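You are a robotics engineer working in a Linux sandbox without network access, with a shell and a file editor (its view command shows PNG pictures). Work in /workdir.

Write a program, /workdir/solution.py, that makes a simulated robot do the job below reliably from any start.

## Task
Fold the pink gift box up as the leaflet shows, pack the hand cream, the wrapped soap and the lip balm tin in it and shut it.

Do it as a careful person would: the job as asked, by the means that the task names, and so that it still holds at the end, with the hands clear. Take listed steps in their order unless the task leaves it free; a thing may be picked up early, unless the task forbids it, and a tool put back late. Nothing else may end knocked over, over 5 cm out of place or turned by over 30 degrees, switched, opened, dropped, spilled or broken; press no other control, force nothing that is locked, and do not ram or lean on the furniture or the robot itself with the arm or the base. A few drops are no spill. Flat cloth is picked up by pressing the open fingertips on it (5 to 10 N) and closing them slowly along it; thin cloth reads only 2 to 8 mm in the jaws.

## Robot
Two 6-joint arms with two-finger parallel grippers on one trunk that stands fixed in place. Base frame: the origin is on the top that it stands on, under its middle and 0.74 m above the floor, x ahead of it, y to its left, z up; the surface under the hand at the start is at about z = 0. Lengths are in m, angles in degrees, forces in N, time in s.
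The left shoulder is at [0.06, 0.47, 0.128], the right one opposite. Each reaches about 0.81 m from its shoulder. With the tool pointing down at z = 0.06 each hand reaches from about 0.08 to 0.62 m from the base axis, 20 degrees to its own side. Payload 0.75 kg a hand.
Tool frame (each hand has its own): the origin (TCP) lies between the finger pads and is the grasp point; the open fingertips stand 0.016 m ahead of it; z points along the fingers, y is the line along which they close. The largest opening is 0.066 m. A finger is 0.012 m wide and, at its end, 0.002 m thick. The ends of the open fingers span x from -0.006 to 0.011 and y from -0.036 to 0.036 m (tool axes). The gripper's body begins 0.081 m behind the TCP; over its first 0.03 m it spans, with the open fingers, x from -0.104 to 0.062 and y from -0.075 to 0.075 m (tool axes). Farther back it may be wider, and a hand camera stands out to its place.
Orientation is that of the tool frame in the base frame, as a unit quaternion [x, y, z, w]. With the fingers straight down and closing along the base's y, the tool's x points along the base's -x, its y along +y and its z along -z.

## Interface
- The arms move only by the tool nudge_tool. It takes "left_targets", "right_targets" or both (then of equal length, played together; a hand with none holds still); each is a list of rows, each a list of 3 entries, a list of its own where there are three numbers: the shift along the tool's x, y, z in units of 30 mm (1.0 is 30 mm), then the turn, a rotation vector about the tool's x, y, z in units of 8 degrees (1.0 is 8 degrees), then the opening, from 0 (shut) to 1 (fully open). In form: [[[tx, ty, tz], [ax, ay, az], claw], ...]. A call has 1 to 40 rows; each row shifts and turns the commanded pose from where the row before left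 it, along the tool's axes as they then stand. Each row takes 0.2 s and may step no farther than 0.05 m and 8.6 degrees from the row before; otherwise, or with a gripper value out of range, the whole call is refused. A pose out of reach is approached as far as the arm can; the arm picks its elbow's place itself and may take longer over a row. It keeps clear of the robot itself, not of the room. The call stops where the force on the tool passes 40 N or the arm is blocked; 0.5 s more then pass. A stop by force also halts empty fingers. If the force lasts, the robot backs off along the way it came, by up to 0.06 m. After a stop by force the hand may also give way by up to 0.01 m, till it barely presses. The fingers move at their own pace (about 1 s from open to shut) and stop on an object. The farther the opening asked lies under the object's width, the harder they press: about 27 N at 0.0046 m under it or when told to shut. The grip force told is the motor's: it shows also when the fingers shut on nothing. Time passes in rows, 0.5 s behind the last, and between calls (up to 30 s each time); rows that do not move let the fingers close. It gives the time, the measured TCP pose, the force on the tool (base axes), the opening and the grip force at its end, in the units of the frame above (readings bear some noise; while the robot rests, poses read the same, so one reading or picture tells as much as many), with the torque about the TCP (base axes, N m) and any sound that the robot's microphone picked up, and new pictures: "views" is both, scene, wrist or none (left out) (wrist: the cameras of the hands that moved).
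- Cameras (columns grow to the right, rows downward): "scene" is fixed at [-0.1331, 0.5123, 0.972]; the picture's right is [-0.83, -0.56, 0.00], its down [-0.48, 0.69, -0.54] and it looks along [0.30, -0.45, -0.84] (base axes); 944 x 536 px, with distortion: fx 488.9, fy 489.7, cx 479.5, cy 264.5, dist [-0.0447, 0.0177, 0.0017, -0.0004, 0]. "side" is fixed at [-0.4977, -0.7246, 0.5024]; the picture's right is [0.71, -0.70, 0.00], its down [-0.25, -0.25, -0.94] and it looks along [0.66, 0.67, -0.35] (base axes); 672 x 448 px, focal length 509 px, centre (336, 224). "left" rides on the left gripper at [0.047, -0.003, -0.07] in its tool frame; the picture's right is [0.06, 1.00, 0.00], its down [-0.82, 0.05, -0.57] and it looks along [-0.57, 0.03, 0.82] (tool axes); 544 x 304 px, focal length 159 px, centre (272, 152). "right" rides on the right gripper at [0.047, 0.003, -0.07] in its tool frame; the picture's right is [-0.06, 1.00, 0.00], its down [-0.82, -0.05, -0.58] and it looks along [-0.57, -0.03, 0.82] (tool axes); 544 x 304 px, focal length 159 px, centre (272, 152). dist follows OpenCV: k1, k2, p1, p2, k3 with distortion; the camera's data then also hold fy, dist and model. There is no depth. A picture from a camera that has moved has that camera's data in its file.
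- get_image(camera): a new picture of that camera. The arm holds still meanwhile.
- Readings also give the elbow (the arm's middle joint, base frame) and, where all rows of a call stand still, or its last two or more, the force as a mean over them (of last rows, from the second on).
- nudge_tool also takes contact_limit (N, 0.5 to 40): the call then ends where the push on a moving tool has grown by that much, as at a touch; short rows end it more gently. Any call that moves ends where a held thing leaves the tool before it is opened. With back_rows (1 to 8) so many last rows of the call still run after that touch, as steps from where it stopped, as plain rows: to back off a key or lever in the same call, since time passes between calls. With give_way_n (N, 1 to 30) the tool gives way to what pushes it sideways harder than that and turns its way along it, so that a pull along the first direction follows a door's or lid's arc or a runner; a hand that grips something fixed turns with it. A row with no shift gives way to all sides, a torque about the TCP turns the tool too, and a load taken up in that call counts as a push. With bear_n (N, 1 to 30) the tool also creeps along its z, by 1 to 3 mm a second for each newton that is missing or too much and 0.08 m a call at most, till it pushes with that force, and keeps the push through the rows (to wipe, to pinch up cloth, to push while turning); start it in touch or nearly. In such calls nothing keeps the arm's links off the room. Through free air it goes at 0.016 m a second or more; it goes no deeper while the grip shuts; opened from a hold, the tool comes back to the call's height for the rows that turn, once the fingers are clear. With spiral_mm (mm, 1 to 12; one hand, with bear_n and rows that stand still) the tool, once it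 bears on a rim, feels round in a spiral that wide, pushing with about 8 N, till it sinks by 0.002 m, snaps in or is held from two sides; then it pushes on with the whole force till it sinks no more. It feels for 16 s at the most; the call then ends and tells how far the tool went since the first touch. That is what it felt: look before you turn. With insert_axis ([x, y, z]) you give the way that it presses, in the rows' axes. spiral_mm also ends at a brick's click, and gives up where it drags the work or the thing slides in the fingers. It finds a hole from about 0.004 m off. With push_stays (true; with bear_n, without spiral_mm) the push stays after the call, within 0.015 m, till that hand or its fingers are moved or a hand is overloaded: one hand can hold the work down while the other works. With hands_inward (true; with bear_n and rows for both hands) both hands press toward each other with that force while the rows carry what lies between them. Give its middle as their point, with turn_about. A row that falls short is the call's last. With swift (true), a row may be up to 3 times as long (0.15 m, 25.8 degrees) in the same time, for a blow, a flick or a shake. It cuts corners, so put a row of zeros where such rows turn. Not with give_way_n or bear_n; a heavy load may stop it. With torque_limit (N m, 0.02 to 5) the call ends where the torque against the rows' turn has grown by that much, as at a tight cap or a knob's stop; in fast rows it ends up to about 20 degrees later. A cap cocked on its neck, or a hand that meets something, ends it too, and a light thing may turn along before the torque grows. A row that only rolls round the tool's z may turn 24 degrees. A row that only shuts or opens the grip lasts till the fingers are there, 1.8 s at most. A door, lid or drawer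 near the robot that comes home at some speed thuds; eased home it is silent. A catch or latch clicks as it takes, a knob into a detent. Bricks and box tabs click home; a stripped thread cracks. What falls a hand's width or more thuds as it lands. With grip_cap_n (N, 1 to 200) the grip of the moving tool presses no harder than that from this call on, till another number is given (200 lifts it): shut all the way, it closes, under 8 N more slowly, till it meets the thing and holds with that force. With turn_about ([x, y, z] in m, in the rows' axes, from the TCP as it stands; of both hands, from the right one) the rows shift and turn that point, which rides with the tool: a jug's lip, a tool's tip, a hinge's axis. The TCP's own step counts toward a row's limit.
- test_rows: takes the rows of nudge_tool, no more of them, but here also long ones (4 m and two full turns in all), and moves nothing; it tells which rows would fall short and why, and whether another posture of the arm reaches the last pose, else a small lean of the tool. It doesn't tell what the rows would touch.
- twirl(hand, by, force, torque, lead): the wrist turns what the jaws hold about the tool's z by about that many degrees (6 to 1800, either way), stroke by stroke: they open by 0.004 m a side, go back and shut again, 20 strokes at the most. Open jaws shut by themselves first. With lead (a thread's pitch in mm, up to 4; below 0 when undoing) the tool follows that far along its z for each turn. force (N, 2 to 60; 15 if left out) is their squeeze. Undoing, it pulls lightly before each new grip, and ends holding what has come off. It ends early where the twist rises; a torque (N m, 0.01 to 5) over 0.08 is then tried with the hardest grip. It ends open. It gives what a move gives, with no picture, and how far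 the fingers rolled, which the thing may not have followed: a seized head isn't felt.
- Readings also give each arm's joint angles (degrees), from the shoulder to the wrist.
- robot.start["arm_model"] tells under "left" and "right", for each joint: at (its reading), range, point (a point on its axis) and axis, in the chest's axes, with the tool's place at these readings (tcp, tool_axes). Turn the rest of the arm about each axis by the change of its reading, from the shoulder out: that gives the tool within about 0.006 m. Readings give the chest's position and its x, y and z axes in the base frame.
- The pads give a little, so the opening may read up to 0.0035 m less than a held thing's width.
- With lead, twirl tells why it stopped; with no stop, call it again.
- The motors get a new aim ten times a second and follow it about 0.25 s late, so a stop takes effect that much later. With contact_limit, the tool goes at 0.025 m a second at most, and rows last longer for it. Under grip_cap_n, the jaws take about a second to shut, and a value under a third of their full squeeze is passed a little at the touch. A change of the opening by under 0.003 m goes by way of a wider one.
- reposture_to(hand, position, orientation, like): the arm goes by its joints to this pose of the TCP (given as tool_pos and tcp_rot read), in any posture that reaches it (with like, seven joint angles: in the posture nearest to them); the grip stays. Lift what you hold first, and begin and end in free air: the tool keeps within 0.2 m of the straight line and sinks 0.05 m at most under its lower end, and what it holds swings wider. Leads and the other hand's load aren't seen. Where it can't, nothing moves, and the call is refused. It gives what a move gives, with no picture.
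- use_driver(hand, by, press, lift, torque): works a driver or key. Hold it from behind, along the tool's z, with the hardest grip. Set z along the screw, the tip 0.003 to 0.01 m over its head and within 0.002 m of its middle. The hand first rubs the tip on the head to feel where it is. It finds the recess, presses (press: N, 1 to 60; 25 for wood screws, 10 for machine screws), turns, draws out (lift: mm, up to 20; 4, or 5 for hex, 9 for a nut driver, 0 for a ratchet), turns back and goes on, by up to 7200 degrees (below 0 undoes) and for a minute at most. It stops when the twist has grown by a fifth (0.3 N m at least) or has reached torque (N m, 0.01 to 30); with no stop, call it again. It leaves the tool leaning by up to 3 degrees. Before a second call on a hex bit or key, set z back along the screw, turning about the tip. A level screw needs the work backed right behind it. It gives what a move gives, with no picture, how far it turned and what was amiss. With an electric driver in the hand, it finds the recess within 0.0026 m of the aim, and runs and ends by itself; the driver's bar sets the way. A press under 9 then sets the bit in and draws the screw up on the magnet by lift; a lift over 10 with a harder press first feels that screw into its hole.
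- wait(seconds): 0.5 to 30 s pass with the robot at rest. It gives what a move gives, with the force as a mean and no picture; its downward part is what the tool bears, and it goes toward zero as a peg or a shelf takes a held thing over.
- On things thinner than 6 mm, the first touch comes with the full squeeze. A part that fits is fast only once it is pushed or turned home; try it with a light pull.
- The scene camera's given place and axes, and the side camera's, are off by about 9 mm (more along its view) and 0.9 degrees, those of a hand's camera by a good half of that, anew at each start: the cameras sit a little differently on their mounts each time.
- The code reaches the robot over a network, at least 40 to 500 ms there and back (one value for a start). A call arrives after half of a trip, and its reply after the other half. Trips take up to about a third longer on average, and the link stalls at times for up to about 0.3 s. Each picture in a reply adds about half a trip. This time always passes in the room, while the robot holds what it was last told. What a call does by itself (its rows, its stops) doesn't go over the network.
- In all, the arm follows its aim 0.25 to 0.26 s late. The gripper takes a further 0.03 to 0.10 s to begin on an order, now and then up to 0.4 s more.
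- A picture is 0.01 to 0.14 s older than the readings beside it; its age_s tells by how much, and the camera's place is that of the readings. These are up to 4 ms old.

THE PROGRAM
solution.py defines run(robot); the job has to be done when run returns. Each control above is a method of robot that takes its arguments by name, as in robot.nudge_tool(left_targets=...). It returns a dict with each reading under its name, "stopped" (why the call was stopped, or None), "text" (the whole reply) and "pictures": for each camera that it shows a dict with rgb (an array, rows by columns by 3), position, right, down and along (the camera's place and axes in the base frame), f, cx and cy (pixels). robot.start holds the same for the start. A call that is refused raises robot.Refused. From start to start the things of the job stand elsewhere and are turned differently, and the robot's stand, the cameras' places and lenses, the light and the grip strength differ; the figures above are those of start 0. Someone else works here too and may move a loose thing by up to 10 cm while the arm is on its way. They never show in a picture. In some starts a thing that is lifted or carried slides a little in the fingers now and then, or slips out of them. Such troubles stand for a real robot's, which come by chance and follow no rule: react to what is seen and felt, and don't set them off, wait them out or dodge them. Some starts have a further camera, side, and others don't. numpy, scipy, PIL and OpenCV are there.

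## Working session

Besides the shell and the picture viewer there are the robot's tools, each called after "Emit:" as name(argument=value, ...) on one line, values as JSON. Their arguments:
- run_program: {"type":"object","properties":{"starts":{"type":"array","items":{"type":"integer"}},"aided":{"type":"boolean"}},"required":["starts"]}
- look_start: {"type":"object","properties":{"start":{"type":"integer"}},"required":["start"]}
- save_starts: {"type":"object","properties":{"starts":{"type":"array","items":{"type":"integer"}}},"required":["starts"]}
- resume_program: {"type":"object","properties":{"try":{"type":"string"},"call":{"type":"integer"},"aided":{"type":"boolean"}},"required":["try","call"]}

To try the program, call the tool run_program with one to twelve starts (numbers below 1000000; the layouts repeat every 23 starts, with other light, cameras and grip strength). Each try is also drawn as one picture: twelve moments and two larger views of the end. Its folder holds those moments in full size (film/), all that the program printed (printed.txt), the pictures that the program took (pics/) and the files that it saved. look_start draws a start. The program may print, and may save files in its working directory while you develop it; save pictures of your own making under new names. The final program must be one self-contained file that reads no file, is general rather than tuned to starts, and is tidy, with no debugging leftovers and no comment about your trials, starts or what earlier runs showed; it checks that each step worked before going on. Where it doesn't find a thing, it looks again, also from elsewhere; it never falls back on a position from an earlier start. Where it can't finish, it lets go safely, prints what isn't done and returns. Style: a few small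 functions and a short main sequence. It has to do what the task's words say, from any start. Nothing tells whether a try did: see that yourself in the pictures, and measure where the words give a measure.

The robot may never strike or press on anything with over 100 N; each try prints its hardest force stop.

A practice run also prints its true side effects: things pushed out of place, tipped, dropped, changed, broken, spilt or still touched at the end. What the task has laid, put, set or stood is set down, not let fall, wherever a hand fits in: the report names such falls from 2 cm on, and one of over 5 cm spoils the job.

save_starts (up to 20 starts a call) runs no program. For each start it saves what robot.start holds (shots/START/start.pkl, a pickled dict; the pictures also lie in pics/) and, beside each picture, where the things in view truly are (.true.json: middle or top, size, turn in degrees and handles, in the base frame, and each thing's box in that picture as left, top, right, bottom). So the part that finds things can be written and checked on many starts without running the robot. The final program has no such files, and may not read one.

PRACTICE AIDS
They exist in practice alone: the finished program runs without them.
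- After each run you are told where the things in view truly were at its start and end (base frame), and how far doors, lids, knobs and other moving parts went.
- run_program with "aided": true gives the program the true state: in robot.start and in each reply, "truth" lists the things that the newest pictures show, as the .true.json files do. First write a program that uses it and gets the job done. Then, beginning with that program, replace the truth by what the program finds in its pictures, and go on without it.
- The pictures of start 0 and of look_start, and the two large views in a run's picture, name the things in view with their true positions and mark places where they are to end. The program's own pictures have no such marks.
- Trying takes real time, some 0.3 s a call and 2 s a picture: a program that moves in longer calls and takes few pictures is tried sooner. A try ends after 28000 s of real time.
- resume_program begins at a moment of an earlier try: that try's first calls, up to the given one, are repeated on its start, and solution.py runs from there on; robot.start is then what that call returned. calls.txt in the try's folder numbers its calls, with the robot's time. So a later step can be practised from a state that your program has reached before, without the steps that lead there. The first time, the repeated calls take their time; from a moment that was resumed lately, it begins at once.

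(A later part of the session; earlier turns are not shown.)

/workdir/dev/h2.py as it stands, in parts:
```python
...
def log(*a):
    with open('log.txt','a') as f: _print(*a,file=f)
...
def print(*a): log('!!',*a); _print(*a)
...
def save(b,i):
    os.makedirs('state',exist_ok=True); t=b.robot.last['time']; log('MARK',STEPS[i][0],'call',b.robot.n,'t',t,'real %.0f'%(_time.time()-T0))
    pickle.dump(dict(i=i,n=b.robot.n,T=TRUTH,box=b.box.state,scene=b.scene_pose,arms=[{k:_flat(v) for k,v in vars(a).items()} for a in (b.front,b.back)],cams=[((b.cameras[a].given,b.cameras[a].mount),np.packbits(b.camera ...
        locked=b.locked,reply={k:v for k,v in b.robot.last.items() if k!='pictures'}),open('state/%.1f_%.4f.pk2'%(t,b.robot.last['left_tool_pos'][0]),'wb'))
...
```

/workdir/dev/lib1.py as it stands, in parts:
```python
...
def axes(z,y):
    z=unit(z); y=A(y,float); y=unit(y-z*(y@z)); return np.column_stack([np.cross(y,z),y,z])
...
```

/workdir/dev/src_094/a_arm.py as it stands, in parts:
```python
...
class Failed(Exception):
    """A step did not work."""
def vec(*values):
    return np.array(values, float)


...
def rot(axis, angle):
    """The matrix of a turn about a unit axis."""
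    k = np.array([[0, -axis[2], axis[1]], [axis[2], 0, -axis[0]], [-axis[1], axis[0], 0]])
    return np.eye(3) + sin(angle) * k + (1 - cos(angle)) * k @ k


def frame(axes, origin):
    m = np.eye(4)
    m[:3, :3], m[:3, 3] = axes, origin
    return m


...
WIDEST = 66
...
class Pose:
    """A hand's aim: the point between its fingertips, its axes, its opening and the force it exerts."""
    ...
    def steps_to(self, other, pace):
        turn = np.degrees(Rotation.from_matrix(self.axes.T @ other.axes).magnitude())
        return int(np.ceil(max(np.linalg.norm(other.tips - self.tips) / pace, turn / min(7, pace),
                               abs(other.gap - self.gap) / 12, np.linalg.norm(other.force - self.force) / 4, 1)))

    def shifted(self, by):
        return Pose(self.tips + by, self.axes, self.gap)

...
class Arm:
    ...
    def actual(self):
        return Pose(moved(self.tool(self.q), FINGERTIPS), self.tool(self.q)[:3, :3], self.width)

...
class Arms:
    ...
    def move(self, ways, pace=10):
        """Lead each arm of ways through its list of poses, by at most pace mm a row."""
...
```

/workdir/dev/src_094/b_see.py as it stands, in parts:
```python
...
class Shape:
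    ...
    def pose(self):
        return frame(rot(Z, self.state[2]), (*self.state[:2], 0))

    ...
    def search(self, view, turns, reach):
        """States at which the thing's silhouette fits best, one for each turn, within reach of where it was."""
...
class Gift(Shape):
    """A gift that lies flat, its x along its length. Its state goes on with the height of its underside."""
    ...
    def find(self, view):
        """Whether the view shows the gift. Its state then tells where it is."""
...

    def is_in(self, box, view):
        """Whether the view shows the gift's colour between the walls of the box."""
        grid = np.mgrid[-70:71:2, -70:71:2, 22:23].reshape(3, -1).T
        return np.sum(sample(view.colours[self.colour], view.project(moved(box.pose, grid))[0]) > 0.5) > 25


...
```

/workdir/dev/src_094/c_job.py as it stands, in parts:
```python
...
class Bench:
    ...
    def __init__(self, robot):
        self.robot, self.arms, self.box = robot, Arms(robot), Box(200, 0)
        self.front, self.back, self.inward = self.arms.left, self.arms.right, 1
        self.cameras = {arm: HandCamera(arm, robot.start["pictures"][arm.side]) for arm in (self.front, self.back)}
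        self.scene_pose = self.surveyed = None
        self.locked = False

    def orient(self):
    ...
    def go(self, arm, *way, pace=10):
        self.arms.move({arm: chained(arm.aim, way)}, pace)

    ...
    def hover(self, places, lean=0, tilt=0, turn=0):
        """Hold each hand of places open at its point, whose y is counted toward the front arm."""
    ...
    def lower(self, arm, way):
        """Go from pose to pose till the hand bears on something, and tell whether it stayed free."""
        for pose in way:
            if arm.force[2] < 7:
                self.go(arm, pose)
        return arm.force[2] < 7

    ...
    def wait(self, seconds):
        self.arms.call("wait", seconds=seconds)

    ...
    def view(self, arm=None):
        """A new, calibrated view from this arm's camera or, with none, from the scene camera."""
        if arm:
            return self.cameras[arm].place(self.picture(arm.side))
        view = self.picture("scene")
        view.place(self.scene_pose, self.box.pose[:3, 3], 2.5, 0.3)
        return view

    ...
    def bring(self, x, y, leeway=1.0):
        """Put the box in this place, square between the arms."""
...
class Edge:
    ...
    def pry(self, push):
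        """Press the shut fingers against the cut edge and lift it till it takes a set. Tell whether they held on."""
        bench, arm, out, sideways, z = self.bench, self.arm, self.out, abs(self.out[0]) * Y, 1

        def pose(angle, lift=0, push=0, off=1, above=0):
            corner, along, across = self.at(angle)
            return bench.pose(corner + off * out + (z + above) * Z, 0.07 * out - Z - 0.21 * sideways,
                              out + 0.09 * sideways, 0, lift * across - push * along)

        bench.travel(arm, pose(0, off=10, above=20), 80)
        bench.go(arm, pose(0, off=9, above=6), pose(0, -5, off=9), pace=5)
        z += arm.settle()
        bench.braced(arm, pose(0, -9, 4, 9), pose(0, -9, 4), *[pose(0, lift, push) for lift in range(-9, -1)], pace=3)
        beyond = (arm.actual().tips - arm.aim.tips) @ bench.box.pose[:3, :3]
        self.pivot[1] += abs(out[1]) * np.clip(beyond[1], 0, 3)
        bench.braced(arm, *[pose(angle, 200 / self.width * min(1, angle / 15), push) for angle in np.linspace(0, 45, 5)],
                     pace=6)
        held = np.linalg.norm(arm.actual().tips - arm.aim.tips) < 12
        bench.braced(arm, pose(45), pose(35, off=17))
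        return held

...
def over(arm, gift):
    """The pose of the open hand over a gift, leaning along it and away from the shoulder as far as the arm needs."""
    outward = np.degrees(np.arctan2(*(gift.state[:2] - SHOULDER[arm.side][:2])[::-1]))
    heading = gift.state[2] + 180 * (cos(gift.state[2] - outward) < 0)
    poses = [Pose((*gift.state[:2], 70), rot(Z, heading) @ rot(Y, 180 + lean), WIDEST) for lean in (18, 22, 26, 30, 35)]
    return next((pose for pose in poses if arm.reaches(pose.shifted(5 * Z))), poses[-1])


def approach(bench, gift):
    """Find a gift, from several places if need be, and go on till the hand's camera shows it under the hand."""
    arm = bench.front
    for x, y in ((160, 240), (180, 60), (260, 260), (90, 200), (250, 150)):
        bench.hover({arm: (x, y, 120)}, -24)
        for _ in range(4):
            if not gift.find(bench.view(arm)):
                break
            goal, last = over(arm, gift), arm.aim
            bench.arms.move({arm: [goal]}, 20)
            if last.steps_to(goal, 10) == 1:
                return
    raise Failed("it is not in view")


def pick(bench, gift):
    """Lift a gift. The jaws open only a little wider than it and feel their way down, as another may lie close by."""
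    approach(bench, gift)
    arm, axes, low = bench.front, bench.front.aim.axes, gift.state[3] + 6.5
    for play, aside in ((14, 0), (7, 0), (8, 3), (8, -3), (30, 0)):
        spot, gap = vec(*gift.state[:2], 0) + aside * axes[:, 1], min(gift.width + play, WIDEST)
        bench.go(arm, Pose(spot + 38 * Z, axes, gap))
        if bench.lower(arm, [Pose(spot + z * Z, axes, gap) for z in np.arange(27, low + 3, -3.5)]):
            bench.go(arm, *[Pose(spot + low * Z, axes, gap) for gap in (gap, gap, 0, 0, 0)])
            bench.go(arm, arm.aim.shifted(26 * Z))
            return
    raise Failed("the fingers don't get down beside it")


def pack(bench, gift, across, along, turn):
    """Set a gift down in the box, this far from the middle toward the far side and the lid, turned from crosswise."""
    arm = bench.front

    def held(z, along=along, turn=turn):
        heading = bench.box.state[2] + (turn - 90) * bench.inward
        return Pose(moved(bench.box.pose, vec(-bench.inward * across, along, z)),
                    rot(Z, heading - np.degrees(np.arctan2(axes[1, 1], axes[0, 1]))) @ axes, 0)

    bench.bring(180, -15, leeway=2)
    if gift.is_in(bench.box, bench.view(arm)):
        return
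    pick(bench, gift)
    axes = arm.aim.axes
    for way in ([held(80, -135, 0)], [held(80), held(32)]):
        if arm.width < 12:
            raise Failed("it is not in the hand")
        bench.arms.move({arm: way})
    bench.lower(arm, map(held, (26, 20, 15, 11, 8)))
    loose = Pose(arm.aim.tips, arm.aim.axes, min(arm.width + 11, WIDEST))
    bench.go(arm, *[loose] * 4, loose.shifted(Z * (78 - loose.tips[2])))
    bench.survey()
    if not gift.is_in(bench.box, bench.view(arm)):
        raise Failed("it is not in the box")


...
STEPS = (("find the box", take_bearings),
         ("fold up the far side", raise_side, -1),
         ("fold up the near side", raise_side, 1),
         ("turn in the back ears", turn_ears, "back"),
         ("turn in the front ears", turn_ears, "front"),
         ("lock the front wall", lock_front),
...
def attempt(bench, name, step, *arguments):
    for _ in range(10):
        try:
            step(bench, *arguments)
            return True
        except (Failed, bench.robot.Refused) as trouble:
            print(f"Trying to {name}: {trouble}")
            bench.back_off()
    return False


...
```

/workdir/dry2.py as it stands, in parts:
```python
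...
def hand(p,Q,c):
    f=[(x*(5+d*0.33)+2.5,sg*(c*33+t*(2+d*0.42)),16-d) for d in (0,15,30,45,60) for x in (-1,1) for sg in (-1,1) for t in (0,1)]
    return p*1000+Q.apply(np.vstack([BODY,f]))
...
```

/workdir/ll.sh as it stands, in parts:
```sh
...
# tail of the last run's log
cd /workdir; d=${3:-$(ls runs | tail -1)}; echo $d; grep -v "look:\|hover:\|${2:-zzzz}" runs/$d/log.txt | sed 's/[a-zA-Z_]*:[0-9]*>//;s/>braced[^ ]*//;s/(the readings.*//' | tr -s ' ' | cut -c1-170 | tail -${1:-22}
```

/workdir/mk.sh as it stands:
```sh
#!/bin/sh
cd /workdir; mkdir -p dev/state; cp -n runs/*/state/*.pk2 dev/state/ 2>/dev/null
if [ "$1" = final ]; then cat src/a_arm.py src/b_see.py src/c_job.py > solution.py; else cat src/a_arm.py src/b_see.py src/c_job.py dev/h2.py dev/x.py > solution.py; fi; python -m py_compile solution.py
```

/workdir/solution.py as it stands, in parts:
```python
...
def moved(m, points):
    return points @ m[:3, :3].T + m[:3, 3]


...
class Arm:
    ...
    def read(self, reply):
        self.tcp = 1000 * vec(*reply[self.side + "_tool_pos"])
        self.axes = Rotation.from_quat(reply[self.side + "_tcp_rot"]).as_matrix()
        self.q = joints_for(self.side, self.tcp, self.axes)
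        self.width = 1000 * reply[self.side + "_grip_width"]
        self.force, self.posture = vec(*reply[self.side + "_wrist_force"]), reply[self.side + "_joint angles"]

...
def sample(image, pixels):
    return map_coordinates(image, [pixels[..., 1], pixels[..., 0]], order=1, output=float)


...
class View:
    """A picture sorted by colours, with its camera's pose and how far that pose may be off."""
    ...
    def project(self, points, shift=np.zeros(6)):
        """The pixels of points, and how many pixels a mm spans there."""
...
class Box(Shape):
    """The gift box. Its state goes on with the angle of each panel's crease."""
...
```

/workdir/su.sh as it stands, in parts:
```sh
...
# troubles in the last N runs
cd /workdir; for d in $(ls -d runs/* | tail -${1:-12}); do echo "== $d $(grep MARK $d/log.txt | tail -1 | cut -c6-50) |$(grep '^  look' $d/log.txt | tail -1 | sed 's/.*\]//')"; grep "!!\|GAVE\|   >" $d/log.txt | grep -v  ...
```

```bash
cd /workdir && ls runs/095_start147/pics | grep png | tail -130 | head -45 | tr '\n' ' '; echo; sed -n '290,345p' runs/095_start147/calls.txt | tr '\n' ';'
```

```text
326_scene.png 327_left.png 328_right.png 336_scene.png 337_left.png 338_right.png 339_left.png 341_left.png 343_left.png 365_scene.png 366_left.png 367_right.png 368_left.png 379_scene.png 380_left.png 381_right.png 382_left.png 384_left.png 386_left.png 388_left.png 390_left.png 392_left.png 394_left.png 396_left.png 398_left.png 400_left.png 412_scene.png 413_left.png 414_right.png 415_left.png 417_left.png 419_left.png 421_left.png 423_left.png 425_left.png 427_left.png 429_left.png 431_left.png 433_left.png 445_scene.png 446_left.png 447_right.png 448_left.png 450_left.png 452_left.png 
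290 814.5 s nudge_tool;291 816.2 s nudge_tool;292 818.3 s nudge_tool;293 822.8 s nudge_tool;294 823.9 s reposture_to;295 824.9 s reposture_to;296 825.1 s get_image;297 825.6 s get_image;298 826.0 s get_image;299 826.6 s get_image;300 829.4 s nudge_tool;301 829.7 s get_image;302 831.8 s nudge_tool;303 832.1 s get_image;304 833.3 s nudge_tool;305 834.9 s nudge_tool;306 836.1 s nudge_tool;307 837.1 s nudge_tool;308 838.1 s nudge_tool;309 841.2 s nudge_tool;310 842.6 s nudge_tool;311 847.0 s nudge_tool;312 848.1 s nudge_tool;313 852.8 s nudge_tool;314 853.8 s nudge_tool;315 854.8 s nudge_tool;316 855.8 s nudge_tool;317 856.8 s nudge_tool;318 857.7 s nudge_tool;319 860.9 s nudge_tool;320 862.9 s nudge_tool;321 867.3 s nudge_tool;322 868.3 s reposture_to;323 869.4 s reposture_to;324 869.6 s get_image;325 870.1 s get_image;326 870.5 s get_image;327 871.2 s get_image;328 872.7 s nudge_tool;329 873.7 s nudge_tool;330 874.7 s reposture_to;331 876.1 s nudge_tool;332 878.0 s nudge_tool;333 879.0 s reposture_to;334 881.0 s nudge_tool;335 883.0 s nudge_tool;336 884.0 s reposture_to;337 885.0 s reposture_to;338 885.2 s get_image;339 885.7 s get_image;340 886.1 s get_image;341 886.8 s get_image;342 889.5 s nudge_tool;343 889.8 s get_image;344 893.4 s nudge_tool;345 893.6 s get_image;
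```

```bash
cd /workdir && python - <<'EOF'
from PIL import Image, ImageDraw
names=['382','384','386','388','390','392','394','396','398','400']
W,H=544,304
im=Image.new('RGB',(W*3,H*4))
for i,n in enumerate(names):
    p=Image.open(f'runs/095_start147/pics/{n}_left.png').convert('RGB'); ImageDraw.Draw(p).text((4,4),n,fill=(255,255,0)); im.paste(p,((i%3)*W,(i//3)*H))
s=Image.open('runs/095_start147/pics/379_scene.png').convert('RGB').crop((200,120,744,424)); im.paste(s,(W,3*H))
im.resize((1300,int(1300*4*H/(3*W)))).save('/tmp/m.png')
EOF
cat runs/095_start147/pics/388_left.json | head -c 600
```

```text
{"position": [0.1832, 0.0699, 0.2176], "right": [0.9987, 0.0457, -0.0233], "down": [0.0494, -0.9792, 0.1968], "along": [-0.0139, -0.1977, -0.9801], "f": 159.3, "cx": 272.0, "cy": 152.0, "age_s": 0.038}
```

View /tmp/m.png

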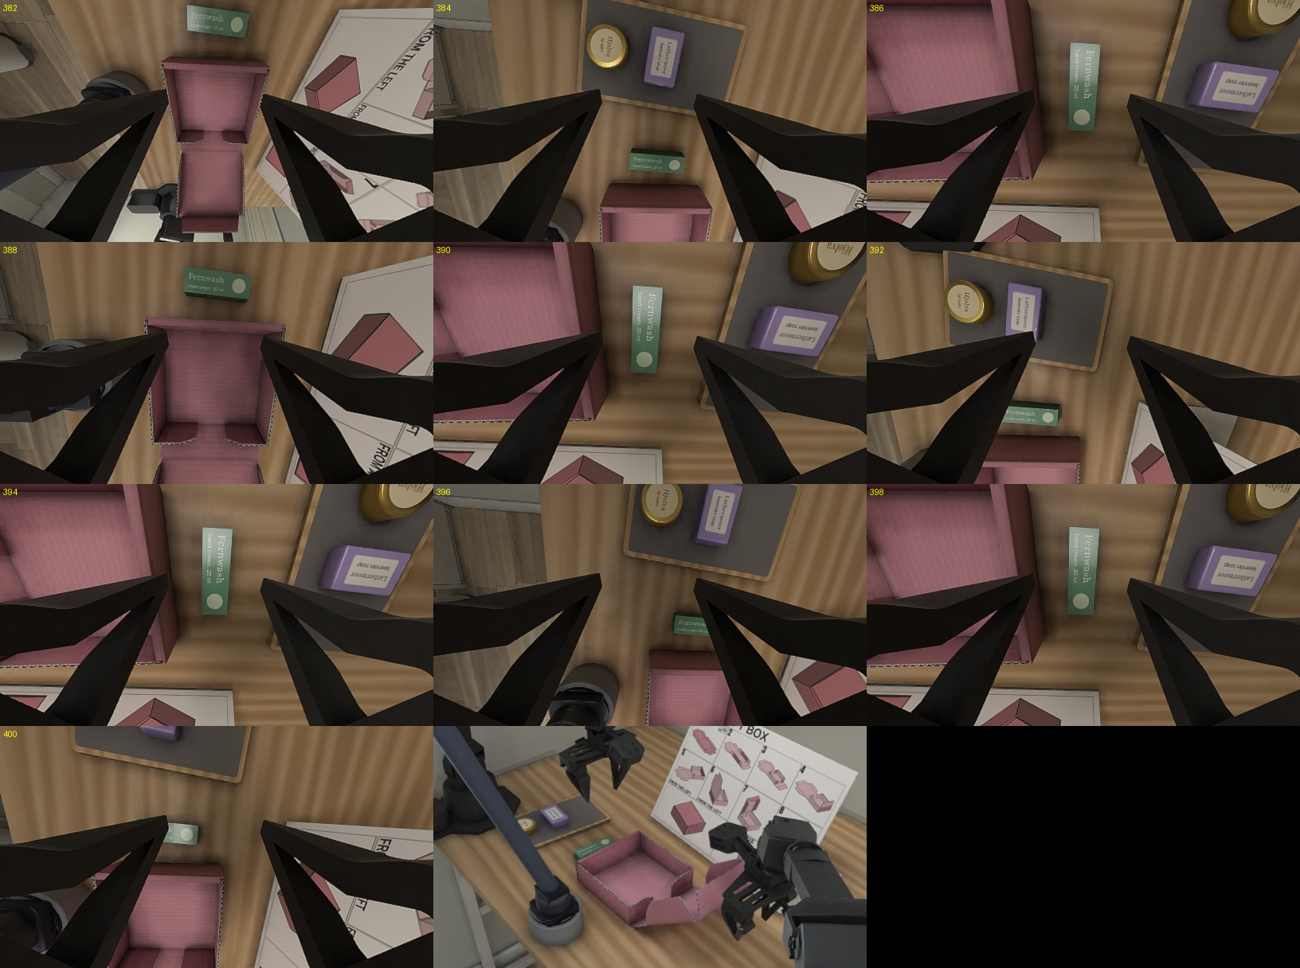

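```bash
cd /workdir && cat > /tmp/g.py <<'EOF'
import sys,json,numpy as np,cv2
sys.path.insert(0,'/workdir')
import solution as S
from PIL import Image
np.set_printoptions(precision=2,suppress=True,linewidth=200)
def load(p):
    d=json.load(open(p+'.json')); d['rgb']=np.array(Image.open(p+'.png').convert('RGB')); return d
for n in ('386','400'):
    d=load(f'runs/095_start147/pics/{n}_left')
    v=S.View(d)
    rgb=cv2.GaussianBlur(np.float32(d['rgb']),(0,0),0.7)+4
    red,blue=np.log(rgb[...,0]/rgb[...,1]),np.log(rgb[...,2]/rgb[...,1])
    lit=rgb.max(2)/np.percentile(rgb.max(2),85)
    wood=(lit>0.5)&(red+blue<0.1)&(red-blue>0.25)
    print(n,'wood',np.median(red[wood]),np.median(blue[wood]))
    pts=[(y,260) for y in range(50,165,8)] if n=='386' else [(128,x) for x in range(210,252,6)]
    for y,x in pts: print(y,x,d['rgb'][y,x],round(red[y,x],2),round(blue[y,x],2),round(lit[y,x],2),round(v.colours['green'][y,x],2))
    print('board',red[20,470],blue[20,470],'leaflet',red[285,160],blue[285,160])
EOF
python /tmp/g.py
```

```text
386 wood 0.22059333 -0.32157096
50 260 [114  94  77] 0.18 -0.19 0.87 0.0
58 260 [152 162 149] -0.06 -0.08 1.23 0.22
66 260 [158 165 154] -0.04 -0.07 1.25 0.13
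74 260 [154 164 151] -0.06 -0.08 1.24 0.2
82 260 [150 159 147] -0.06 -0.08 1.21 0.19
90 260 [135 147 133] -0.08 -0.09 1.13 0.29
98 260 [117 131 115] -0.1 -0.12 1.03 0.42
106 260 [ 91 110  92] -0.17 -0.17 0.89 0.77
114 260 [ 81 101  81] -0.2 -0.2 0.82 0.93
122 260 [76 96 77] -0.21 -0.2 0.79 0.97
130 260 [66 92 71] -0.31 -0.25 0.72 1.0
138 260 [62 87 66] -0.32 -0.26 0.67 1.0
146 260 [126 135 112] -0.08 -0.2 0.92 0.31
154 260 [56 77 59] -0.29 -0.26 0.59 1.0
162 260 [57 73 55] -0.21 -0.27 0.56 0.96
board 0.29235512 -0.7710999 leaflet 0.06892508 -0.07097302
400 wood 0.2253092 -0.32255614
128 210 [17 15  9] 0.05 -0.23 0.23 0.0
128 216 [132 143 131] -0.08 -0.09 1.09 0.31
128 222 [156 164 153] -0.05 -0.07 1.24 0.17
128 228 [156 163 152] -0.04 -0.07 1.23 0.14
128 234 [156 162 149] -0.03 -0.08 1.23 0.08
128 240 [111 124 111] -0.11 -0.11 0.94 0.46
128 246 [ 85 102  87] -0.17 -0.15 0.78 0.79
board 0.23575395 -0.33141488 leaflet 0.66796345 0.058145247
```

```bash
cd /workdir && cat > /tmp/g2.py <<'EOF'
import sys,json,glob,numpy as np,cv2
sys.path.insert(0,'/workdir')
import solution as S
from PIL import Image
def load(p):
    d=json.load(open(p+'.json')); d['rgb']=np.array(Image.open(p+'.png').convert('RGB')); return d
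res=[]
for r in sorted(glob.glob('runs/0[789]*')):
    try: txt=open(r+'/printed.txt').read()
    except: continue
    best=None
    for side,sg in (('left',1),('right',-1)):
        ps=sorted(glob.glob(r+f'/pics/*_{side}.json'))[-5:]
        for p in ps:
            d=json.load(open(p))
            if abs(d['position'][1]*sg-0.135)>0.04 or d['position'][2]<0.22: continue
            v=S.View(load(p[:-5])); b=S.Box(180,-12*sg)
            grid=np.mgrid[-70:71:2,-70:71:2,22:23].reshape(3,-1).T
            px=v.project(S.moved(b.pose,grid))[0]
            c=[int(np.sum(S.sample(v.colours[k],px)>0.5)) for k in ('green','purple','gold')]
            if best is None or min(c)>min(best[0]): best=(c,p)
    if best and sum(best[0])>50: res.append(best)
print(len(res))
for k in range(3):
    print([ (c[k],p[5:].replace('_start',':').replace('/pics','')[:-5]) for c,p in sorted(res,key=lambda t:t[0][k])[:6]], 'median',np.median([c[k] for c,p in res]))
EOF
python /tmp/g2.py
```

```text
75
[(495, '095:154/418_left'), (503, '093:125/453_left'), (508, '073:62/326_left'), (515, '094:134/420_left'), (527, '073:59/536_left'), (527, '080:79/386_left')] median 600.0
[(189, '094:136/471_left'), (193, '095:154/418_left'), (200, '073:62/326_left'), (220, '073:60/331_left'), (221, '087:110/384_right'), (229, '080:80/384_right')] median 323.0
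[(42, '080:84/407_left'), (45, '095:154/418_left'), (50, '073:66/333_left'), (53, '093:125/453_left'), (55, '073:62/326_left'), (55, '094:142/430_left')] median 121.0
```

```bash
cd /workdir && cat > /tmp/g3.py <<'EOF'
import sys,json,glob,numpy as np,cv2
sys.path.insert(0,'/workdir')
import solution as S
from PIL import Image
def load(p):
    d=json.load(open(p+'.json')); d['rgb']=np.array(Image.open(p+'.png').convert('RGB')); return d
res=[]
for r in sorted(glob.glob('runs/0[89]*')):
    for side,sg in (('left',1),('right',-1)):
        ps=sorted(glob.glob(r+f'/pics/*_{side}.json'))[-19:]
        for p in ps:
            d=json.load(open(p))
            if abs(d['position'][1]*sg-0.135)>0.03 or d['position'][2]<0.24 or abs(d['along'][1])<0.45: continue
            v=S.View(load(p[:-5])); b=S.Box(180,-12*sg)
            grid=np.mgrid[-70:71:2,-70:71:2,22:23].reshape(3,-1).T
            px=v.project(S.moved(b.pose,grid))[0]
            res.append([int(np.sum(S.sample(v.colours[k]*(v.light>35),px)>0.5)) for k in ('green','purple','gold')])
res=np.array(res); print(len(res))
for k in range(3): print(np.histogram(res[:,k],[0,1,3,6,10,15,25,40,60,100,200,2000])[0])
EOF
python /tmp/g3.py; sed -n 1,200p dev/h2.py | grep -n "LAST\|STATE\|def " | head -30
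```

```text
949
[413   0   0   0   0   0   0   0   0   0 536]
[614   0   0   0   0   0   0   0   0   7 328]
[821   0   0   0   0   0   1  10  35  76   6]
5:def log(*a):
8:def print(*a): log('!!',*a); _print(*a)
10:def things(r):
13:def angles(r):
25:    def __init__(s,robot): s.r=robot; s.start=robot.start; s.Refused=robot.Refused; s.n=0; s.last=robot.start; s.b=None; angles(s.last)
26:    def __reduce__(s): return (int,(s.n,))
27:    def __getattr__(s,k):
28:        def f(**kw):
43:def spy_look(s,*a,**k):
52:def spy_find(s,v):
56:def _flat(o):
59:def save(b,i):
63:def load(b,r):
65:    f=globals().get('STATE',f); st=pickle.load(open(d+f,'rb')); b.box.state,b.scene_pose,b.robot.n=st['box'],st['scene'],st['n']; b.orient()
71:def run(robot):
79:    for i in range(first,min(len(STEPS),LAST)):
84:LAST=99
85:def EXTRA(b): pass
```

```bash
cd /workdir && python - <<'EOF'
import re,glob,numpy as np,collections
rows=collections.defaultdict(list)
for d in sorted(glob.glob('runs/08[5-8]_*')+glob.glob('runs/09[0-3]_*')):
    try: L=open(d+'/log.txt').read().split('\n')
    except: continue
    cur=[]
    for l in L:
        if 'stand_up' in l and 'pry' in l:
            m=re.search(r'B\[(.*?)\] e\[(.*?)\] w\S+ f\[(.*?)\]',l)
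            if not m: continue
            v=[np.array([float(x) for x in g.split()]) for g in m.groups()]
            if 'travel' in l: cur=[v]; continue
            cur.append(v)
            if len(cur)==4:
                ang=re.search(r' [LR][SW]=(\d+)',l); a=int(ang[1]) if ang else 0
                rows[('wing' if v[0][1]>150 else 'side', 'slip<10' if a<10 else 'late' if a<30 else 'held')].append((round(float(np.linalg.norm(v[1])),1),int(abs(v[2][0]))))
for k,v in sorted(rows.items()):
    v=sorted(v); print(k,len(v), v[-12:] if k[1]=='held' else v[:14])
EOF
```

```text
('side', 'held') 65 [(10.7, 8), (11.4, 9), (11.6, 7), (11.7, 5), (12.2, 7), (12.5, 3), (13.6, 3), (13.6, 8), (15.8, 7), (16.0, 6), (16.9, 7), (18.3, 5)]
('side', 'late') 21 [(3.4, 1), (5.7, 2), (6.8, 0), (7.7, 0), (7.8, 1), (10.7, 0), (13.4, 0), (13.5, 1), (13.6, 1), (13.8, 0), (13.8, 0), (13.8, 2), (14.0, 0), (14.1, 1)]
('side', 'slip<10') 17 [(14.7, 0), (15.1, 0), (15.3, 0), (15.6, 0), (15.6, 0), (19.4, 1), (19.6, 1), (19.6, 3), (19.7, 2), (20.0, 1), (20.5, 2), (20.6, 2), (20.7, 2), (21.1, 1)]
('wing', 'held') 58 [(5.3, 13), (5.3, 14), (5.3, 14), (5.5, 13), (5.6, 14), (5.7, 13), (5.7, 13), (5.8, 13), (5.8, 15), (5.9, 13), (6.0, 12), (6.3, 15)]
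('wing', 'slip<10') 2 [(11.0, 0), (11.4, 1)]
```

```bash
cd /workdir && PYTHONPATH=. python - <<'EOF'
from dev.ed import Ed
with Ed('src/c_job.py') as e:
    e.sub('held = np.linalg.norm(arm.actual().tips - arm.aim.tips) < 12','held = np.linalg.norm(arm.actual().tips - arm.aim.tips) < 14')
    e.sub('''def approach(bench, gift):
    """Find a gift, from several places if need be, and go on till the hand's camera shows it under the hand."""
    arm = bench.front
    for x, y in ((160, 240), (180, 60), (260, 260), (90, 200), (250, 150)):
        bench.hover({arm: (x, y, 120)}, -24)
        for _ in range(4):
            if not gift.find(bench.view(arm)):
                break
            goal, last = over(arm, gift), arm.aim
            bench.arms.move({arm: [goal]}, 20)
            if last.steps_to(goal, 10) == 1:
                return
    raise Failed("it is not in view")
''','''def seen_closely(bench, gift, pose):
    """Whether the hand's camera shows a gift from this pose or, as gloss may hide its colour, from beside it."""
    arm = bench.front
    for stand in filter(arm.reaches, (pose.shifted(aside * pose.axes[:, 1]) for aside in (0, 45, -45))):
        bench.arms.move({arm: [stand]}, 20)
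        if gift.find(bench.view(arm)):
            return True
    return False


def approach(bench, gift):
    """Find a gift, from several places if need be, and go on till the hand's camera shows it under the hand."""
    arm = bench.front
    for x, y in ((160, 240), (180, 60), (260, 260), (90, 200), (250, 150)):
        bench.hover({arm: (x, y, 120)}, -24)
        if not gift.find(bench.view(arm)):
            continue
        for _ in range(3):
            goal = over(arm, gift)
            if not seen_closely(bench, gift, goal):
                break
            if goal.steps_to(over(arm, gift), 10) == 1:
                bench.arms.move({arm: [over(arm, gift)]}, 20)
                return
    raise Failed("it is not in view")
''')
with Ed('src/b_see.py') as e:
    e.sub('[0]) > 0.5) > 25','[0]) > 0.5) > 8')
EOF
./mk.sh; cat dev/x.py; sed -n 43,90p dev/h2.py
```

```text
def spy_look(s,*a,**k):
    U=list(s.box.unsure)
    try: return _look(s,*a,**k)
    finally:
        if 'box' in TRUTH:
            t=TRUTH['box']; e=s.box.state[:3]-[t['centre'][0]*1000,t['centre'][1]*1000,t['yaw']]; e[2]=(e[2]+180)%360-180
            log('  look',s.robot.n,len(a),'err',e,' '.join('%s %.0f/%.0f'%(ab(p),s.box[p],TRUTH[p]['now']) for p in PANELS if p in TRUTH and (p in U or abs(s.box[p]-TRUTH[p]['now'])>(12 if 'ear' in p or p in('wall top','inner wall') else 3))))
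Bench.look=spy_look
_find=Gift.find
def spy_find(s,v):
    ok=_find(s,v); t=TRUTH.get({'green':'hand cream','purple':'wrapped soap','gold':'lip balm tin'}[s.colour])
    log('  find',s.colour,ok,*([s.state.round(),'err',s.state[:2]-1000*vec(*t['centre'][:2])] if ok and t else [])); return ok
Gift.find=spy_find
def _flat(o):
    if isinstance(o,Pose): return ('Pose',o.tips,o.axes,o.gap,o.force)
    return o
def save(b,i):
    os.makedirs('state',exist_ok=True); t=b.robot.last['time']; log('MARK',STEPS[i][0],'call',b.robot.n,'t',t,'real %.0f'%(_time.time()-T0))
    pickle.dump(dict(i=i,n=b.robot.n,T=TRUTH,box=b.box.state,scene=b.scene_pose,arms=[{k:_flat(v) for k,v in vars(a).items()} for a in (b.front,b.back)],cams=[((b.cameras[a].given,b.cameras[a].mount),np.packbits(b.cameras[a].free>0,axis=1)) for a in (b.front,b.back)],
        locked=b.locked,reply={k:v for k,v in b.robot.last.items() if k!='pictures'}),open('state/%.1f_%.4f.pk2'%(t,b.robot.last['left_tool_pos'][0]),'wb'))
def load(b,r):
    d='/workdir/dev/state/'; f=min((f for f in os.listdir(d) if f.endswith('pk2')),key=lambda f:abs(float(f.split('_')[0])-r['time'])+1000*abs(float(f[:-4].split('_')[1])-r['left_tool_pos'][0]))
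    f=globals().get('STATE',f); st=pickle.load(open(d+f,'rb')); b.box.state,b.scene_pose,b.robot.n=st['box'],st['scene'],st['n']; b.orient()
    for k,v in st['T'].items(): TRUTH.setdefault(k,v)
    b.locked=st.get('locked',False)
    for a,v,(m,fr) in zip((b.front,b.back),st['arms'],st['cams']):
        vars(a).update(v); a.aim=Pose(*v['aim'][1:]); c=b.cameras[a]; (c.given,c.mount),c.free=m,np.float32(np.unpackbits(fr,axis=1))
    return st['i']+1
def run(robot):
    global T0; T0=_time.time()
    spy=Spy(robot)
    if robot.start['time']: spy.start={**robot.start,'pictures':{k:dict(right=X,down=Y,along=Z,position=0*X) for k in ('left','right')}}
    b=spy.b=Bench(spy); first=0
    if robot.start['time']: first=load(b,robot.start)
    else:
        for a in (b.front,b.back): b.arms.anchor(a)
    for i in range(first,min(len(STEPS),LAST)):
        if not attempt(b,*STEPS[i]): log('GAVE UP',STEPS[i][0]); break
        if i==0: log('offsets',b.front.offsets,b.back.offsets,'box',b.box.state[:3])
        save(b,i)
    EXTRA(b)
LAST=99
def EXTRA(b): pass
```

Emit:
run_program(starts=[147], aided=true)

```text
start 147: the program ran to its end; ended at 1036 s after 393 calls; force stops 0; side effects: none; picture: runs/096_start147/film.png
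truly, at the start (base frame, m): pink gift box middle [0.186, -0.088, 0.002], turned 176.0 degrees; hand cream middle [0.251, 0.284, 0.019], turned -96.0 degrees; pink gift box inside top [0.186, -0.09, 0.003], turned 176.0 degrees; wrapped soap middle [0.179, 0.292, 0.019], turned -96.0 degrees; lip balm tin middle [0.103, 0.301, 0.019], turned -96.0 degrees; pink gift box left lid wing middle [0.265, -0.317, 0.002], turned to 0.0 degrees (shut 90.0, open 0.0); gift goods board middle [0.177, 0.292, 0.005], turned -96.0 degrees; pink gift box lid flap middle [0.161, -0.409, 0.002], turned to 0.0 degrees (shut 90.0, open 0.0); pink gift box lid middle [0.169, -0.307, 0.002], turned to 0.0 degrees (shut 90.0, open 0.0); pink gift box left back ear middle [0.284, -0.208, 0.002], turned to 0.0 degrees (shut 90.0, open 0.0); pink gift box back wall middle [0.177, -0.2, 0.002], turned to -0.0 degrees (shut 90.0, open 0.0); pink gift box inner wall middle [0.199, 0.081, 0.002], turned to -0.0 degrees (shut 90.0, open 0.0); pink gift box right lid wing middle [0.072, -0.302, 0.002], turned to 0.0 degrees (shut 90.0, open 0.0); pink gift box wall top middle [0.197, 0.053, 0.002], turned to -0.0 degrees (shut 90.0, open 0.0); gift box leaflet middle [0.449, -0.055, 0.133], turned -94.0 degrees; pink gift box left side middle [0.293, -0.096, 0.002], turned to -0.0 degrees (shut 90.0, open 0.0)
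truly, at the end (base frame, m): pink gift box middle [0.184, -0.007, 0.002], turned -179.0 degrees; hand cream middle [0.182, -0.045, 0.013], turned 2.0 degrees; pink gift box inside top [0.184, -0.008, 0.003], turned -179.0 degrees; wrapped soap middle [0.206, 0.02, 0.013], turned 90.0 degrees; lip balm tin middle [0.153, 0.014, 0.013], turned -6.0 degrees; gift goods board middle [0.177, 0.292, 0.005], turned -96.0 degrees; pink gift box left back ear middle [0.238, -0.089, 0.027], turned to 90.0 degrees (shut 90.0, open 0.0); gift box leaflet middle [0.449, -0.055, 0.133], turned -94.0 degrees; pink gift box left front ear middle [0.235, 0.077, 0.027], turned to 89.6 degrees (shut 90.0, open 0.0); pink gift box back wall middle [0.185, -0.094, 0.027], turned to 87.7 degrees (shut 90.0, open 0.0); pink gift box wall top middle [0.183, 0.077, 0.053], turned to 87.3 degrees (shut 90.0, open 0.0); pink gift box front wall middle [0.183, 0.08, 0.027], turned to 89.4 degrees (shut 90.0, open 0.0); pink gift box inner wall middle [0.183, 0.073, 0.028], turned to 91.9 degrees (shut 90.0, open 0.0); pink gift box lid flap middle [0.183, 0.069, 0.028], turned to 86.2 degrees (shut 90.0, open 0.0); pink gift box right back ear middle [0.131, -0.09, 0.027], turned to 90.1 degrees (shut 90.0, open 0.0); pink gift box right front ear middle [0.13, 0.076, 0.027], turned to 89.6 degrees (shut 90.0, open 0.0)
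truly, parts that move: pink gift box left lid wing turns from 90 (shut) to 0 (open) degrees: 0 at the start, 0 to 160.2 on the way, 95.1 at the end; pink gift box lid flap turns from 90 (shut) to 0 (open) degrees: 0 at the start, 0 to 132.2 on the way, 86.2 at the end; pink gift box lid turns from 90 (shut) to 0 (open) degrees: 0 at the start, -3 to 94.4 on the way, 93.6 at the end; pink gift box left back ear turns from 90 (shut) to 0 (open) degrees: 0 at the start, -30.6 to 154.4 on the way, 90 at the end; pink gift box back wall turns from 90 (shut) to 0 (open) degrees: -0 at the start, -0.3 to 90.5 on the way, 87.7 at the end; pink gift box inner wall turns from 90 (shut) to 0 (open) degrees: -0 at the start, -0.3 to 109.4 on the way, 91.9 at the end; pink gift box right lid wing turns from 90 (shut) to 0 (open) degrees: 0 at the start, 0 to 154.2 on the way, 91.8 at the end; pink gift box wall top turns from 90 (shut) to 0 (open) degrees: -0 at the start, -0 to 97.2 on the way, 87.3 at the end
```

```bash
cd /workdir; grep MARK runs/096_start147/log.txt | sed -n 11p; ls runs/096_start147/state | sort -n | sed -n 11p; S=$(ls runs/096_start147/state | sort -n | sed -n 11p); cat > dev/x.py <<EOF
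STATE='$S'
LAST=0
def EXTRA(b):
    for step in STEPS[11:14]:
        gift, arm = step[2], b.front
        b.bring(180, -15, leeway=2)
        pick(b, gift)
        axes = rot(Z, -3 - np.degrees(np.arctan2(arm.aim.axes[1, 1], arm.aim.axes[0, 1])) + 90) @ arm.aim.axes
        b.arms.move({arm: [Pose((182, 138, z), axes, 0) for z in (60, 30)]})
        b.lower(arm, [Pose((182, 138, z), axes, 0) for z in (20, 12, 8, 6)])
        loose = Pose(arm.aim.tips, axes, min(arm.width + 11, WIDEST))
        b.go(arm, *[loose] * 4, loose.shifted(70 * Z))
        attempt(b, *step)
EOF
./mk.sh
```

```text
MARK stand the lid up again call 278 t 776.1 real 1122
776.1_0.1808.pk2
```

Emit:
resume_program(try="096_start147", call=278, aided=true)

```text
start 147: the program ran to its end; ended at 1068 s after 179 calls; force stops 0; side effects: none; picture: runs/097_start147/film.png
truly, at the start (base frame, m): pink gift box middle [0.186, -0.088, 0.002], turned 176.0 degrees; hand cream middle [0.251, 0.284, 0.019], turned -96.0 degrees; pink gift box inside top [0.186, -0.09, 0.003], turned 176.0 degrees; wrapped soap middle [0.179, 0.292, 0.019], turned -96.0 degrees; lip balm tin middle [0.103, 0.301, 0.019], turned -96.0 degrees; pink gift box left lid wing middle [0.265, -0.317, 0.002], turned to 0.0 degrees (shut 90.0, open 0.0); gift goods board middle [0.177, 0.292, 0.005], turned -96.0 degrees; pink gift box lid flap middle [0.161, -0.409, 0.002], turned to 0.0 degrees (shut 90.0, open 0.0); pink gift box lid middle [0.169, -0.307, 0.002], turned to 0.0 degrees (shut 90.0, open 0.0); pink gift box left back ear middle [0.284, -0.208, 0.002], turned to 0.0 degrees (shut 90.0, open 0.0); pink gift box back wall middle [0.177, -0.2, 0.002], turned to -0.0 degrees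 (shut 90.0, open 0.0); pink gift box inner wall middle [0.199, 0.081, 0.002], turned to -0.0 degrees (shut 90.0, open 0.0); pink gift box right lid wing middle [0.072, -0.302, 0.002], turned to 0.0 degrees (shut 90.0, open 0.0); pink gift box wall top middle [0.197, 0.053, 0.002], turned to -0.0 degrees (shut 90.0, open 0.0); gift box leaflet middle [0.449, -0.055, 0.133], turned -94.0 degrees; pink gift box left side middle [0.293, -0.096, 0.002], turned to -0.0 degrees (shut 90.0, open 0.0)
truly, at the end (base frame, m): pink gift box middle [0.185, -0.01, 0.002], turned -180.0 degrees; hand cream middle [0.181, -0.044, 0.013], turned 1.0 degrees; pink gift box inside top [0.185, -0.011, 0.003], turned -180.0 degrees; wrapped soap middle [0.208, 0.012, 0.013], turned 91.0 degrees; lip balm tin middle [0.153, 0.011, 0.013], turned 82.0 degrees; pink gift box lid flap middle [0.186, -0.251, 0.157], turned to 78.2 degrees (shut 90.0, open 0.0); pink gift box lid middle [0.186, -0.198, 0.087], turned to -0.5 degrees (shut 90.0, open 0.0); pink gift box wall top middle [0.184, 0.074, 0.053], turned to 81.3 degrees (shut 90.0, open 0.0); pink gift box right lid wing middle [0.109, -0.189, 0.104], turned to 91.8 degrees (shut 90.0, open 0.0); pink gift box left lid wing middle [0.261, -0.188, 0.104], turned to 95.5 degrees (shut 90.0, open 0.0); pink gift box inner wall middle [0.184, 0.07, 0.028], turned to 97.8 degrees (shut 90.0, open 0.0); pink gift box front wall middle [0.184, 0.077, 0.027], turned to 89.5 degrees (shut 90.0, open 0.0); pink gift box right front ear middle [0.132, 0.073, 0.027], turned to 89.6 degrees (shut 90.0, open 0.0); pink gift box left front ear middle [0.237, 0.074, 0.028], turned to 89.6 degrees (shut 90.0, open 0.0); pink gift box right side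 middle [0.103, -0.01, 0.027], turned to 89.2 degrees (shut 90.0, open 0.0); pink gift box left side middle [0.267, -0.009, 0.027], turned to 88.9 degrees (shut 90.0, open 0.0)
truly, parts that move: pink gift box left lid wing turns from 90 (shut) to 0 (open) degrees: 0 at the start, 0 to 160.2 on the way, 95.5 at the end; pink gift box lid flap turns from 90 (shut) to 0 (open) degrees: 0 at the start, 0 to 132.2 on the way, 78.2 at the end; pink gift box lid turns from 90 (shut) to 0 (open) degrees: 0 at the start, -3 to 12.7 on the way, -0.5 at the end; pink gift box left back ear turns from 90 (shut) to 0 (open) degrees: 0 at the start, -30.6 to 154.4 on the way, 90.7 at the end; pink gift box back wall turns from 90 (shut) to 0 (open) degrees: -0 at the start, -0.3 to 90.5 on the way, 40.1 at the end; pink gift box inner wall turns from 90 (shut) to 0 (open) degrees: -0 at the start, -0.3 to 109.4 on the way, 97.8 at the end; pink gift box right lid wing turns from 90 (shut) to 0 (open) degrees: 0 at the start, 0 to 154.2 on the way, 91.8 at the end; pink gift box wall top turns from 90 (shut) to 0 (open) degrees: -0 at the start, -0 to 97.2 on the way, 81.3 at the end
```

```bash
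cd /workdir && grep "find\|!!\|seen_closely\|   >" runs/097_start147/log.txt | sed 's/[a-zA-Z_]*:[0-9]*>//g;s/(the readings.*//' | tr -s ' ' | cut -c1-130
```

```text
 find green True [253. 283. 83. 9.] err [ 2.5 -1.4]
 . 298 seen_closely:1144 F[ -73 -292 70] e[ 0.8 0.7 -0.5] w66.0 f[1 0 2] 
 . 299 seen_closely:1145 left 
 find green True [253. 283. 83. 9.] err [ 2.5 -1.1]
 find green True [185. 136. -4. 2.] err [ 1.1 -2.1]
 . 323 seen_closely:1144 F[ -4 -146 70] e[-1.1 -1.2 0.3] w64.7 f[-1 1 2] 
 . 324 seen_closely:1145 left 
 find green False
 . 325 seen_closely:1144 F[ -7 -191 70] e[0.3 0.6 0.8] w64.7 f[-1 3 -1] 
 . 326 seen_closely:1145 left 
 find green True [185. 137. 176. 2.] err [ 1.1 -0.8]
 find purple True [180. 290. 83. 9.] err [ 0.9 -2.1]
 . 354 seen_closely:1144 F[ 0 -299 70] e[1.3 3.2 0.7] w64.8 f[-1 3 0] 
 . 355 seen_closely:1145 left 
 find purple True [180. 291. 83. 9.] err [ 1.4 -1.2]
 find purple True [184. 133. 176. 2.] err [ 1.2 -5.9]
 . 379 seen_closely:1144 F[ -3 -143 70] e[-0.7 -0.4 -0.4] w65.4 f[ 0 -1 1] 
 . 380 seen_closely:1145 left 
 find purple True [183. 138. -4. 2.] err [-0.4 -1. ]
 find gold True [105. 301. 90. 9.] err [2.2 0.2]
 . 408 seen_closely:1144 F[ 75 -311 70] e[ 0.5 0.5 -0.2] w64.5 f[ 0 3 -1] 
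 . 409 seen_closely:1145 left 
 find gold True [105. 301. 90. 9.] err [ 1.5 -0.1]
 find gold True [183. 142. 90. 2.] err [-0.3 3.3]
 . 433 seen_closely:1144 F[ -1 -155 70] e[ 0.8 -0.2 0.1] w65.5 f[ 2 -3 0] 
 . 434 seen_closely:1145 left 
 find gold True [183. 138. 90. 2.] err [-0.2 -0.5]
```

```bash
cd /workdir && : > dev/x.py; for d in runs/0[6-9]*; do [ -f $d/log.txt ] && grep -B1 "left the tool" $d/log.txt | grep -v '^--' | sed 's/[a-zA-Z_]*:[0-9]*>//g;s/(the readings.*//;s/ e\[[^]]*\]//;s/ f\[[^]]*\]//' | tr -s ' ' | tr '\n' ' ' | sed "s/ \. /\n${d#runs/} /g" | grep -i "pack\|pick" | cut -c1-170; done; sed -n 10,42p dev/h2.py | cut -c1-260
```

```text
069_start32 256 pack:1148 F[ -25 -135 72] w0.0 soap[195, 204, 16, -44, 10]  > 256 stopped in row 16 (left hand): the held thing left the tool; the commanded pose is now t
073_start54 252 pack:1154 F[ -25 -135 72] w0.1 soap[177, 230, 19, -47, 0]  > 252 stopped in row 13 (left hand): the held thing left the tool; the commanded pose is now th
073_start54 273 pack:1154 F[ -25 -135 72] w0.0 soap[180, 223, 18, -44, 12]  > 273 stopped in row 7 (left hand): the held thing left the tool; the commanded pose is now th
087_start106 346 pack:1177 F[ 31 -135 72] w0.2 tin[88, 253, 19, -86, 0]  > 346 stopped in row 10 (left hand): the held thing left the tool; the commanded pose is now the 
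087_start106 379 pack:1177 F[ 31 -135 72] w0.2 tin[98, 245, 19, -77, 0]  > 379 stopped in row 8 (left hand): the held thing left the tool; the commanded pose is now the m
087_start107 298 pack:1177 F[ -25 -135 72] w0.1 soap[156, 239, 19, -49, 0]  > 298 stopped in row 13 (left hand): the held thing left the tool; the commanded pose is now t
087_start111 335 pack:1177 F[ 31 -135 72] w0.1 tin[102, 259, 19, -67, 0]  > 335 stopped in row 10 (left hand): the held thing left the tool; the commanded pose is now the
092_start121 321 pick:1159 F[ 13 -282 42] w0.0   > 321 stopped in row 3 (left hand): the held thing left the tool; the commanded pose is now the measured one 
092_start122 362 pack:1181 F[ -25 -135 80] w0.0 soap[186, 187, 15, -35, 9]  > 362 stopped in row 17 (left hand): the held thing left the tool; the commanded pose is now t
093_start118 364 pack:1184 F[ -25 -135 80] w0.0 soap[187, 275, 19, -86, 0]  > 364 stopped in row 2 (left hand): the held thing left the tool; the commanded pose is now th
def things(r):
    T={t['name'].replace('pink gift box','').replace('lid wing','wing').replace('lid flap','flap').strip() or 'box':t for t in r.get('truth',[])}; TRUTH.update(T); return T
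ab=lambda k:''.join(w[0] for w in k.split()).upper()
def angles(r):
    T=things(r)
    o=' '.join(ab(k)+'=%.0f'%t['now'] for k,t in sorted(T.items()) if 'now' in t and abs(t['now']-SHOWN.get(k,0))>1.4)
    SHOWN.update({k:t['now'] for k,t in T.items() if 'now' in t and abs(t['now']-SHOWN.get(k,0))>1.4})
    for k in ('box','hand cream','wrapped soap','lip balm tin','gift goods board','gift box leaflet'):
        if k in T:
            v=np.array([round(v*1000) for v in T[k]['centre']]+[round(T[k]['yaw']),round(T[k]['tilt'])])
            if abs((v-SHOWN.get(k,v if k!='box' else 0)+180)%360-180).max()>1.5: o+=' %s%s'%(k.split()[-1],v.tolist()); SHOWN[k]=v
            SHOWN.setdefault(k,v)
    return o
SHOWN={}
class Spy:
    def __init__(s,robot): s.r=robot; s.start=robot.start; s.Refused=robot.Refused; s.n=0; s.last=robot.start; s.b=None; angles(s.last)
    def __reduce__(s): return (int,(s.n,))
    def __getattr__(s,k):
        def f(**kw):
            r=getattr(s.r,k)(**kw); s.n+=1; s.last={**s.last,**r}; o=''
            where='>'.join('%s:%d'%(f.name,f.lineno) for f in traceback.extract_stack()[:-1] if f.filename==__file__ and f.name not in ('run','attempt','play','move','go','together','view','picture','spy_look','call','wait'))
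            if k=='nudge_tool':
                for a in (s.b.front,s.b.back):
                    if a.side+'_targets' in kw:
                        a.read(r); I=np.linalg.inv(s.b.box.pose); w=moved(I,a.aim.tips)
                        o+=' %s%s e%s w%.1f f%s'%('FB'[a is s.b.back],w.round().astype(int),moved(I,a.actual().tips)-w,a.width,(I[:3,:3]@a.force).round().astype(int))
            log('  .',s.n,where,kw.get('camera',''),o,angles(r))
            if k=='get_image': os.makedirs('tr',exist_ok=True); pickle.dump({x:y for x,y in r.items() if x!='pictures'},open('tr/%d.pkl'%s.n,'wb'))
            for l in r['text'].split('\n'):
                if l and not l.startswith(('time','left_','right_','chest','stops so','hardest')) and k!='get_image' and 'picture' not in l and 'joints allow' not in l: log('   >',s.n,l[:200])
            return r
        return f
_look=Bench.look
```

```bash
cd /workdir && cp -r src dev/src_097 && PYTHONPATH=. python - <<'EOF'
from dev.ed import Ed
with Ed('src/b_see.py') as e:
    e.sub('''    def is_in(self, box, view):
        """Whether the view shows the gift's colour between the walls of the box."""
        grid = np.mgrid[-70:71:2, -70:71:2, 22:23].reshape(3, -1).T
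        return np.sum(sample(view.colours[self.colour], view.project(moved(box.pose, grid))[0]) > 0.5) > 8
''','''    def is_in(self, box, view, place, leeway):
        """Whether the view shows the gift's colour in the box, within leeway of its place (a frame in the box's axes)."""
        grid = np.mgrid[-70:71:2, -70:71:2, 22:23].reshape(3, -1).T
        patch = grid[sample(view.colours[self.colour], view.project(moved(box.pose, grid))[0]) > 0.5]
        beyond = (abs(moved(np.linalg.inv(place), patch)) - self.rim.max(0))[:, :2]
        return len(patch) > 8 and np.percentile(beyond.max(1), 90) < leeway
''')
with Ed('src/c_job.py') as e:
    e.sub('''    bench.bring(180, -15, leeway=2)
    if gift.is_in(bench.box, bench.view(arm)):
        return
''','''    def packed():
        place = frame(rot(Z, turn), (-bench.inward * across, along, 0))
        return gift.is_in(bench.box, bench.view(arm), place, 14 if bench.failures < 5 else np.inf)

    bench.bring(180, -15, leeway=2)
    if packed():
        return
''')
    e.sub('''    if not gift.is_in(bench.box, bench.view(arm)):
        raise Failed("it is not in the box")''','''    if not packed():
        raise Failed("it is not in its place in the box")''')
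    e.sub('''            bench.go(arm, arm.aim.shifted(26 * Z))
''','''            walled_in = abs(moved(np.linalg.inv(bench.box.pose), spot)).max() < 85
            bench.go(arm, arm.aim.shifted((70 if walled_in else 26) * Z))
''')
    e.sub('''    for _ in range(10):
        try:
            step(''','''    for bench.failures in range(10):
        try:
            step(''')
    e.sub('''        self.locked = False
''','''        self.locked, self.failures = False, 0
''')
EOF
cat > dev/x.py <<EOF
STATE='776.1_0.1808.pk2'
LAST=0
DROPS=(-70,-75,-60)
_is_in=Gift.is_in
def spy_in(s,box,view,place,leeway):
    log('  is_in',s.colour,next((l for l in range(-20,150) if _is_in(s,box,view,place,l)),None)); return _is_in(s,box,view,place,leeway)
Gift.is_in=spy_in
def EXTRA(b):
    for step,a in zip(STEPS[11:14],DROPS):
        gift, arm = step[2], b.front
        b.bring(180, -15, leeway=2)
        pick(b, gift)
        axes = rot(Z, b.box.state[2] - 90 - np.degrees(np.arctan2(arm.aim.axes[1, 1], arm.aim.axes[0, 1]))) @ arm.aim.axes
        P = lambda y, gap: Pose(moved(b.box.pose, vec(-step[3], y, 80)), axes, gap)
        b.arms.move({arm: [P(-135, 0), P(a, 0), P(a, 66), P(a, 66)]})
        b.wait(1); log('!! dropped')
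        attempt(b, *step)
    attempt(b, *STEPS[14])
EOF
./mk.sh
```

```text
(no output)
```

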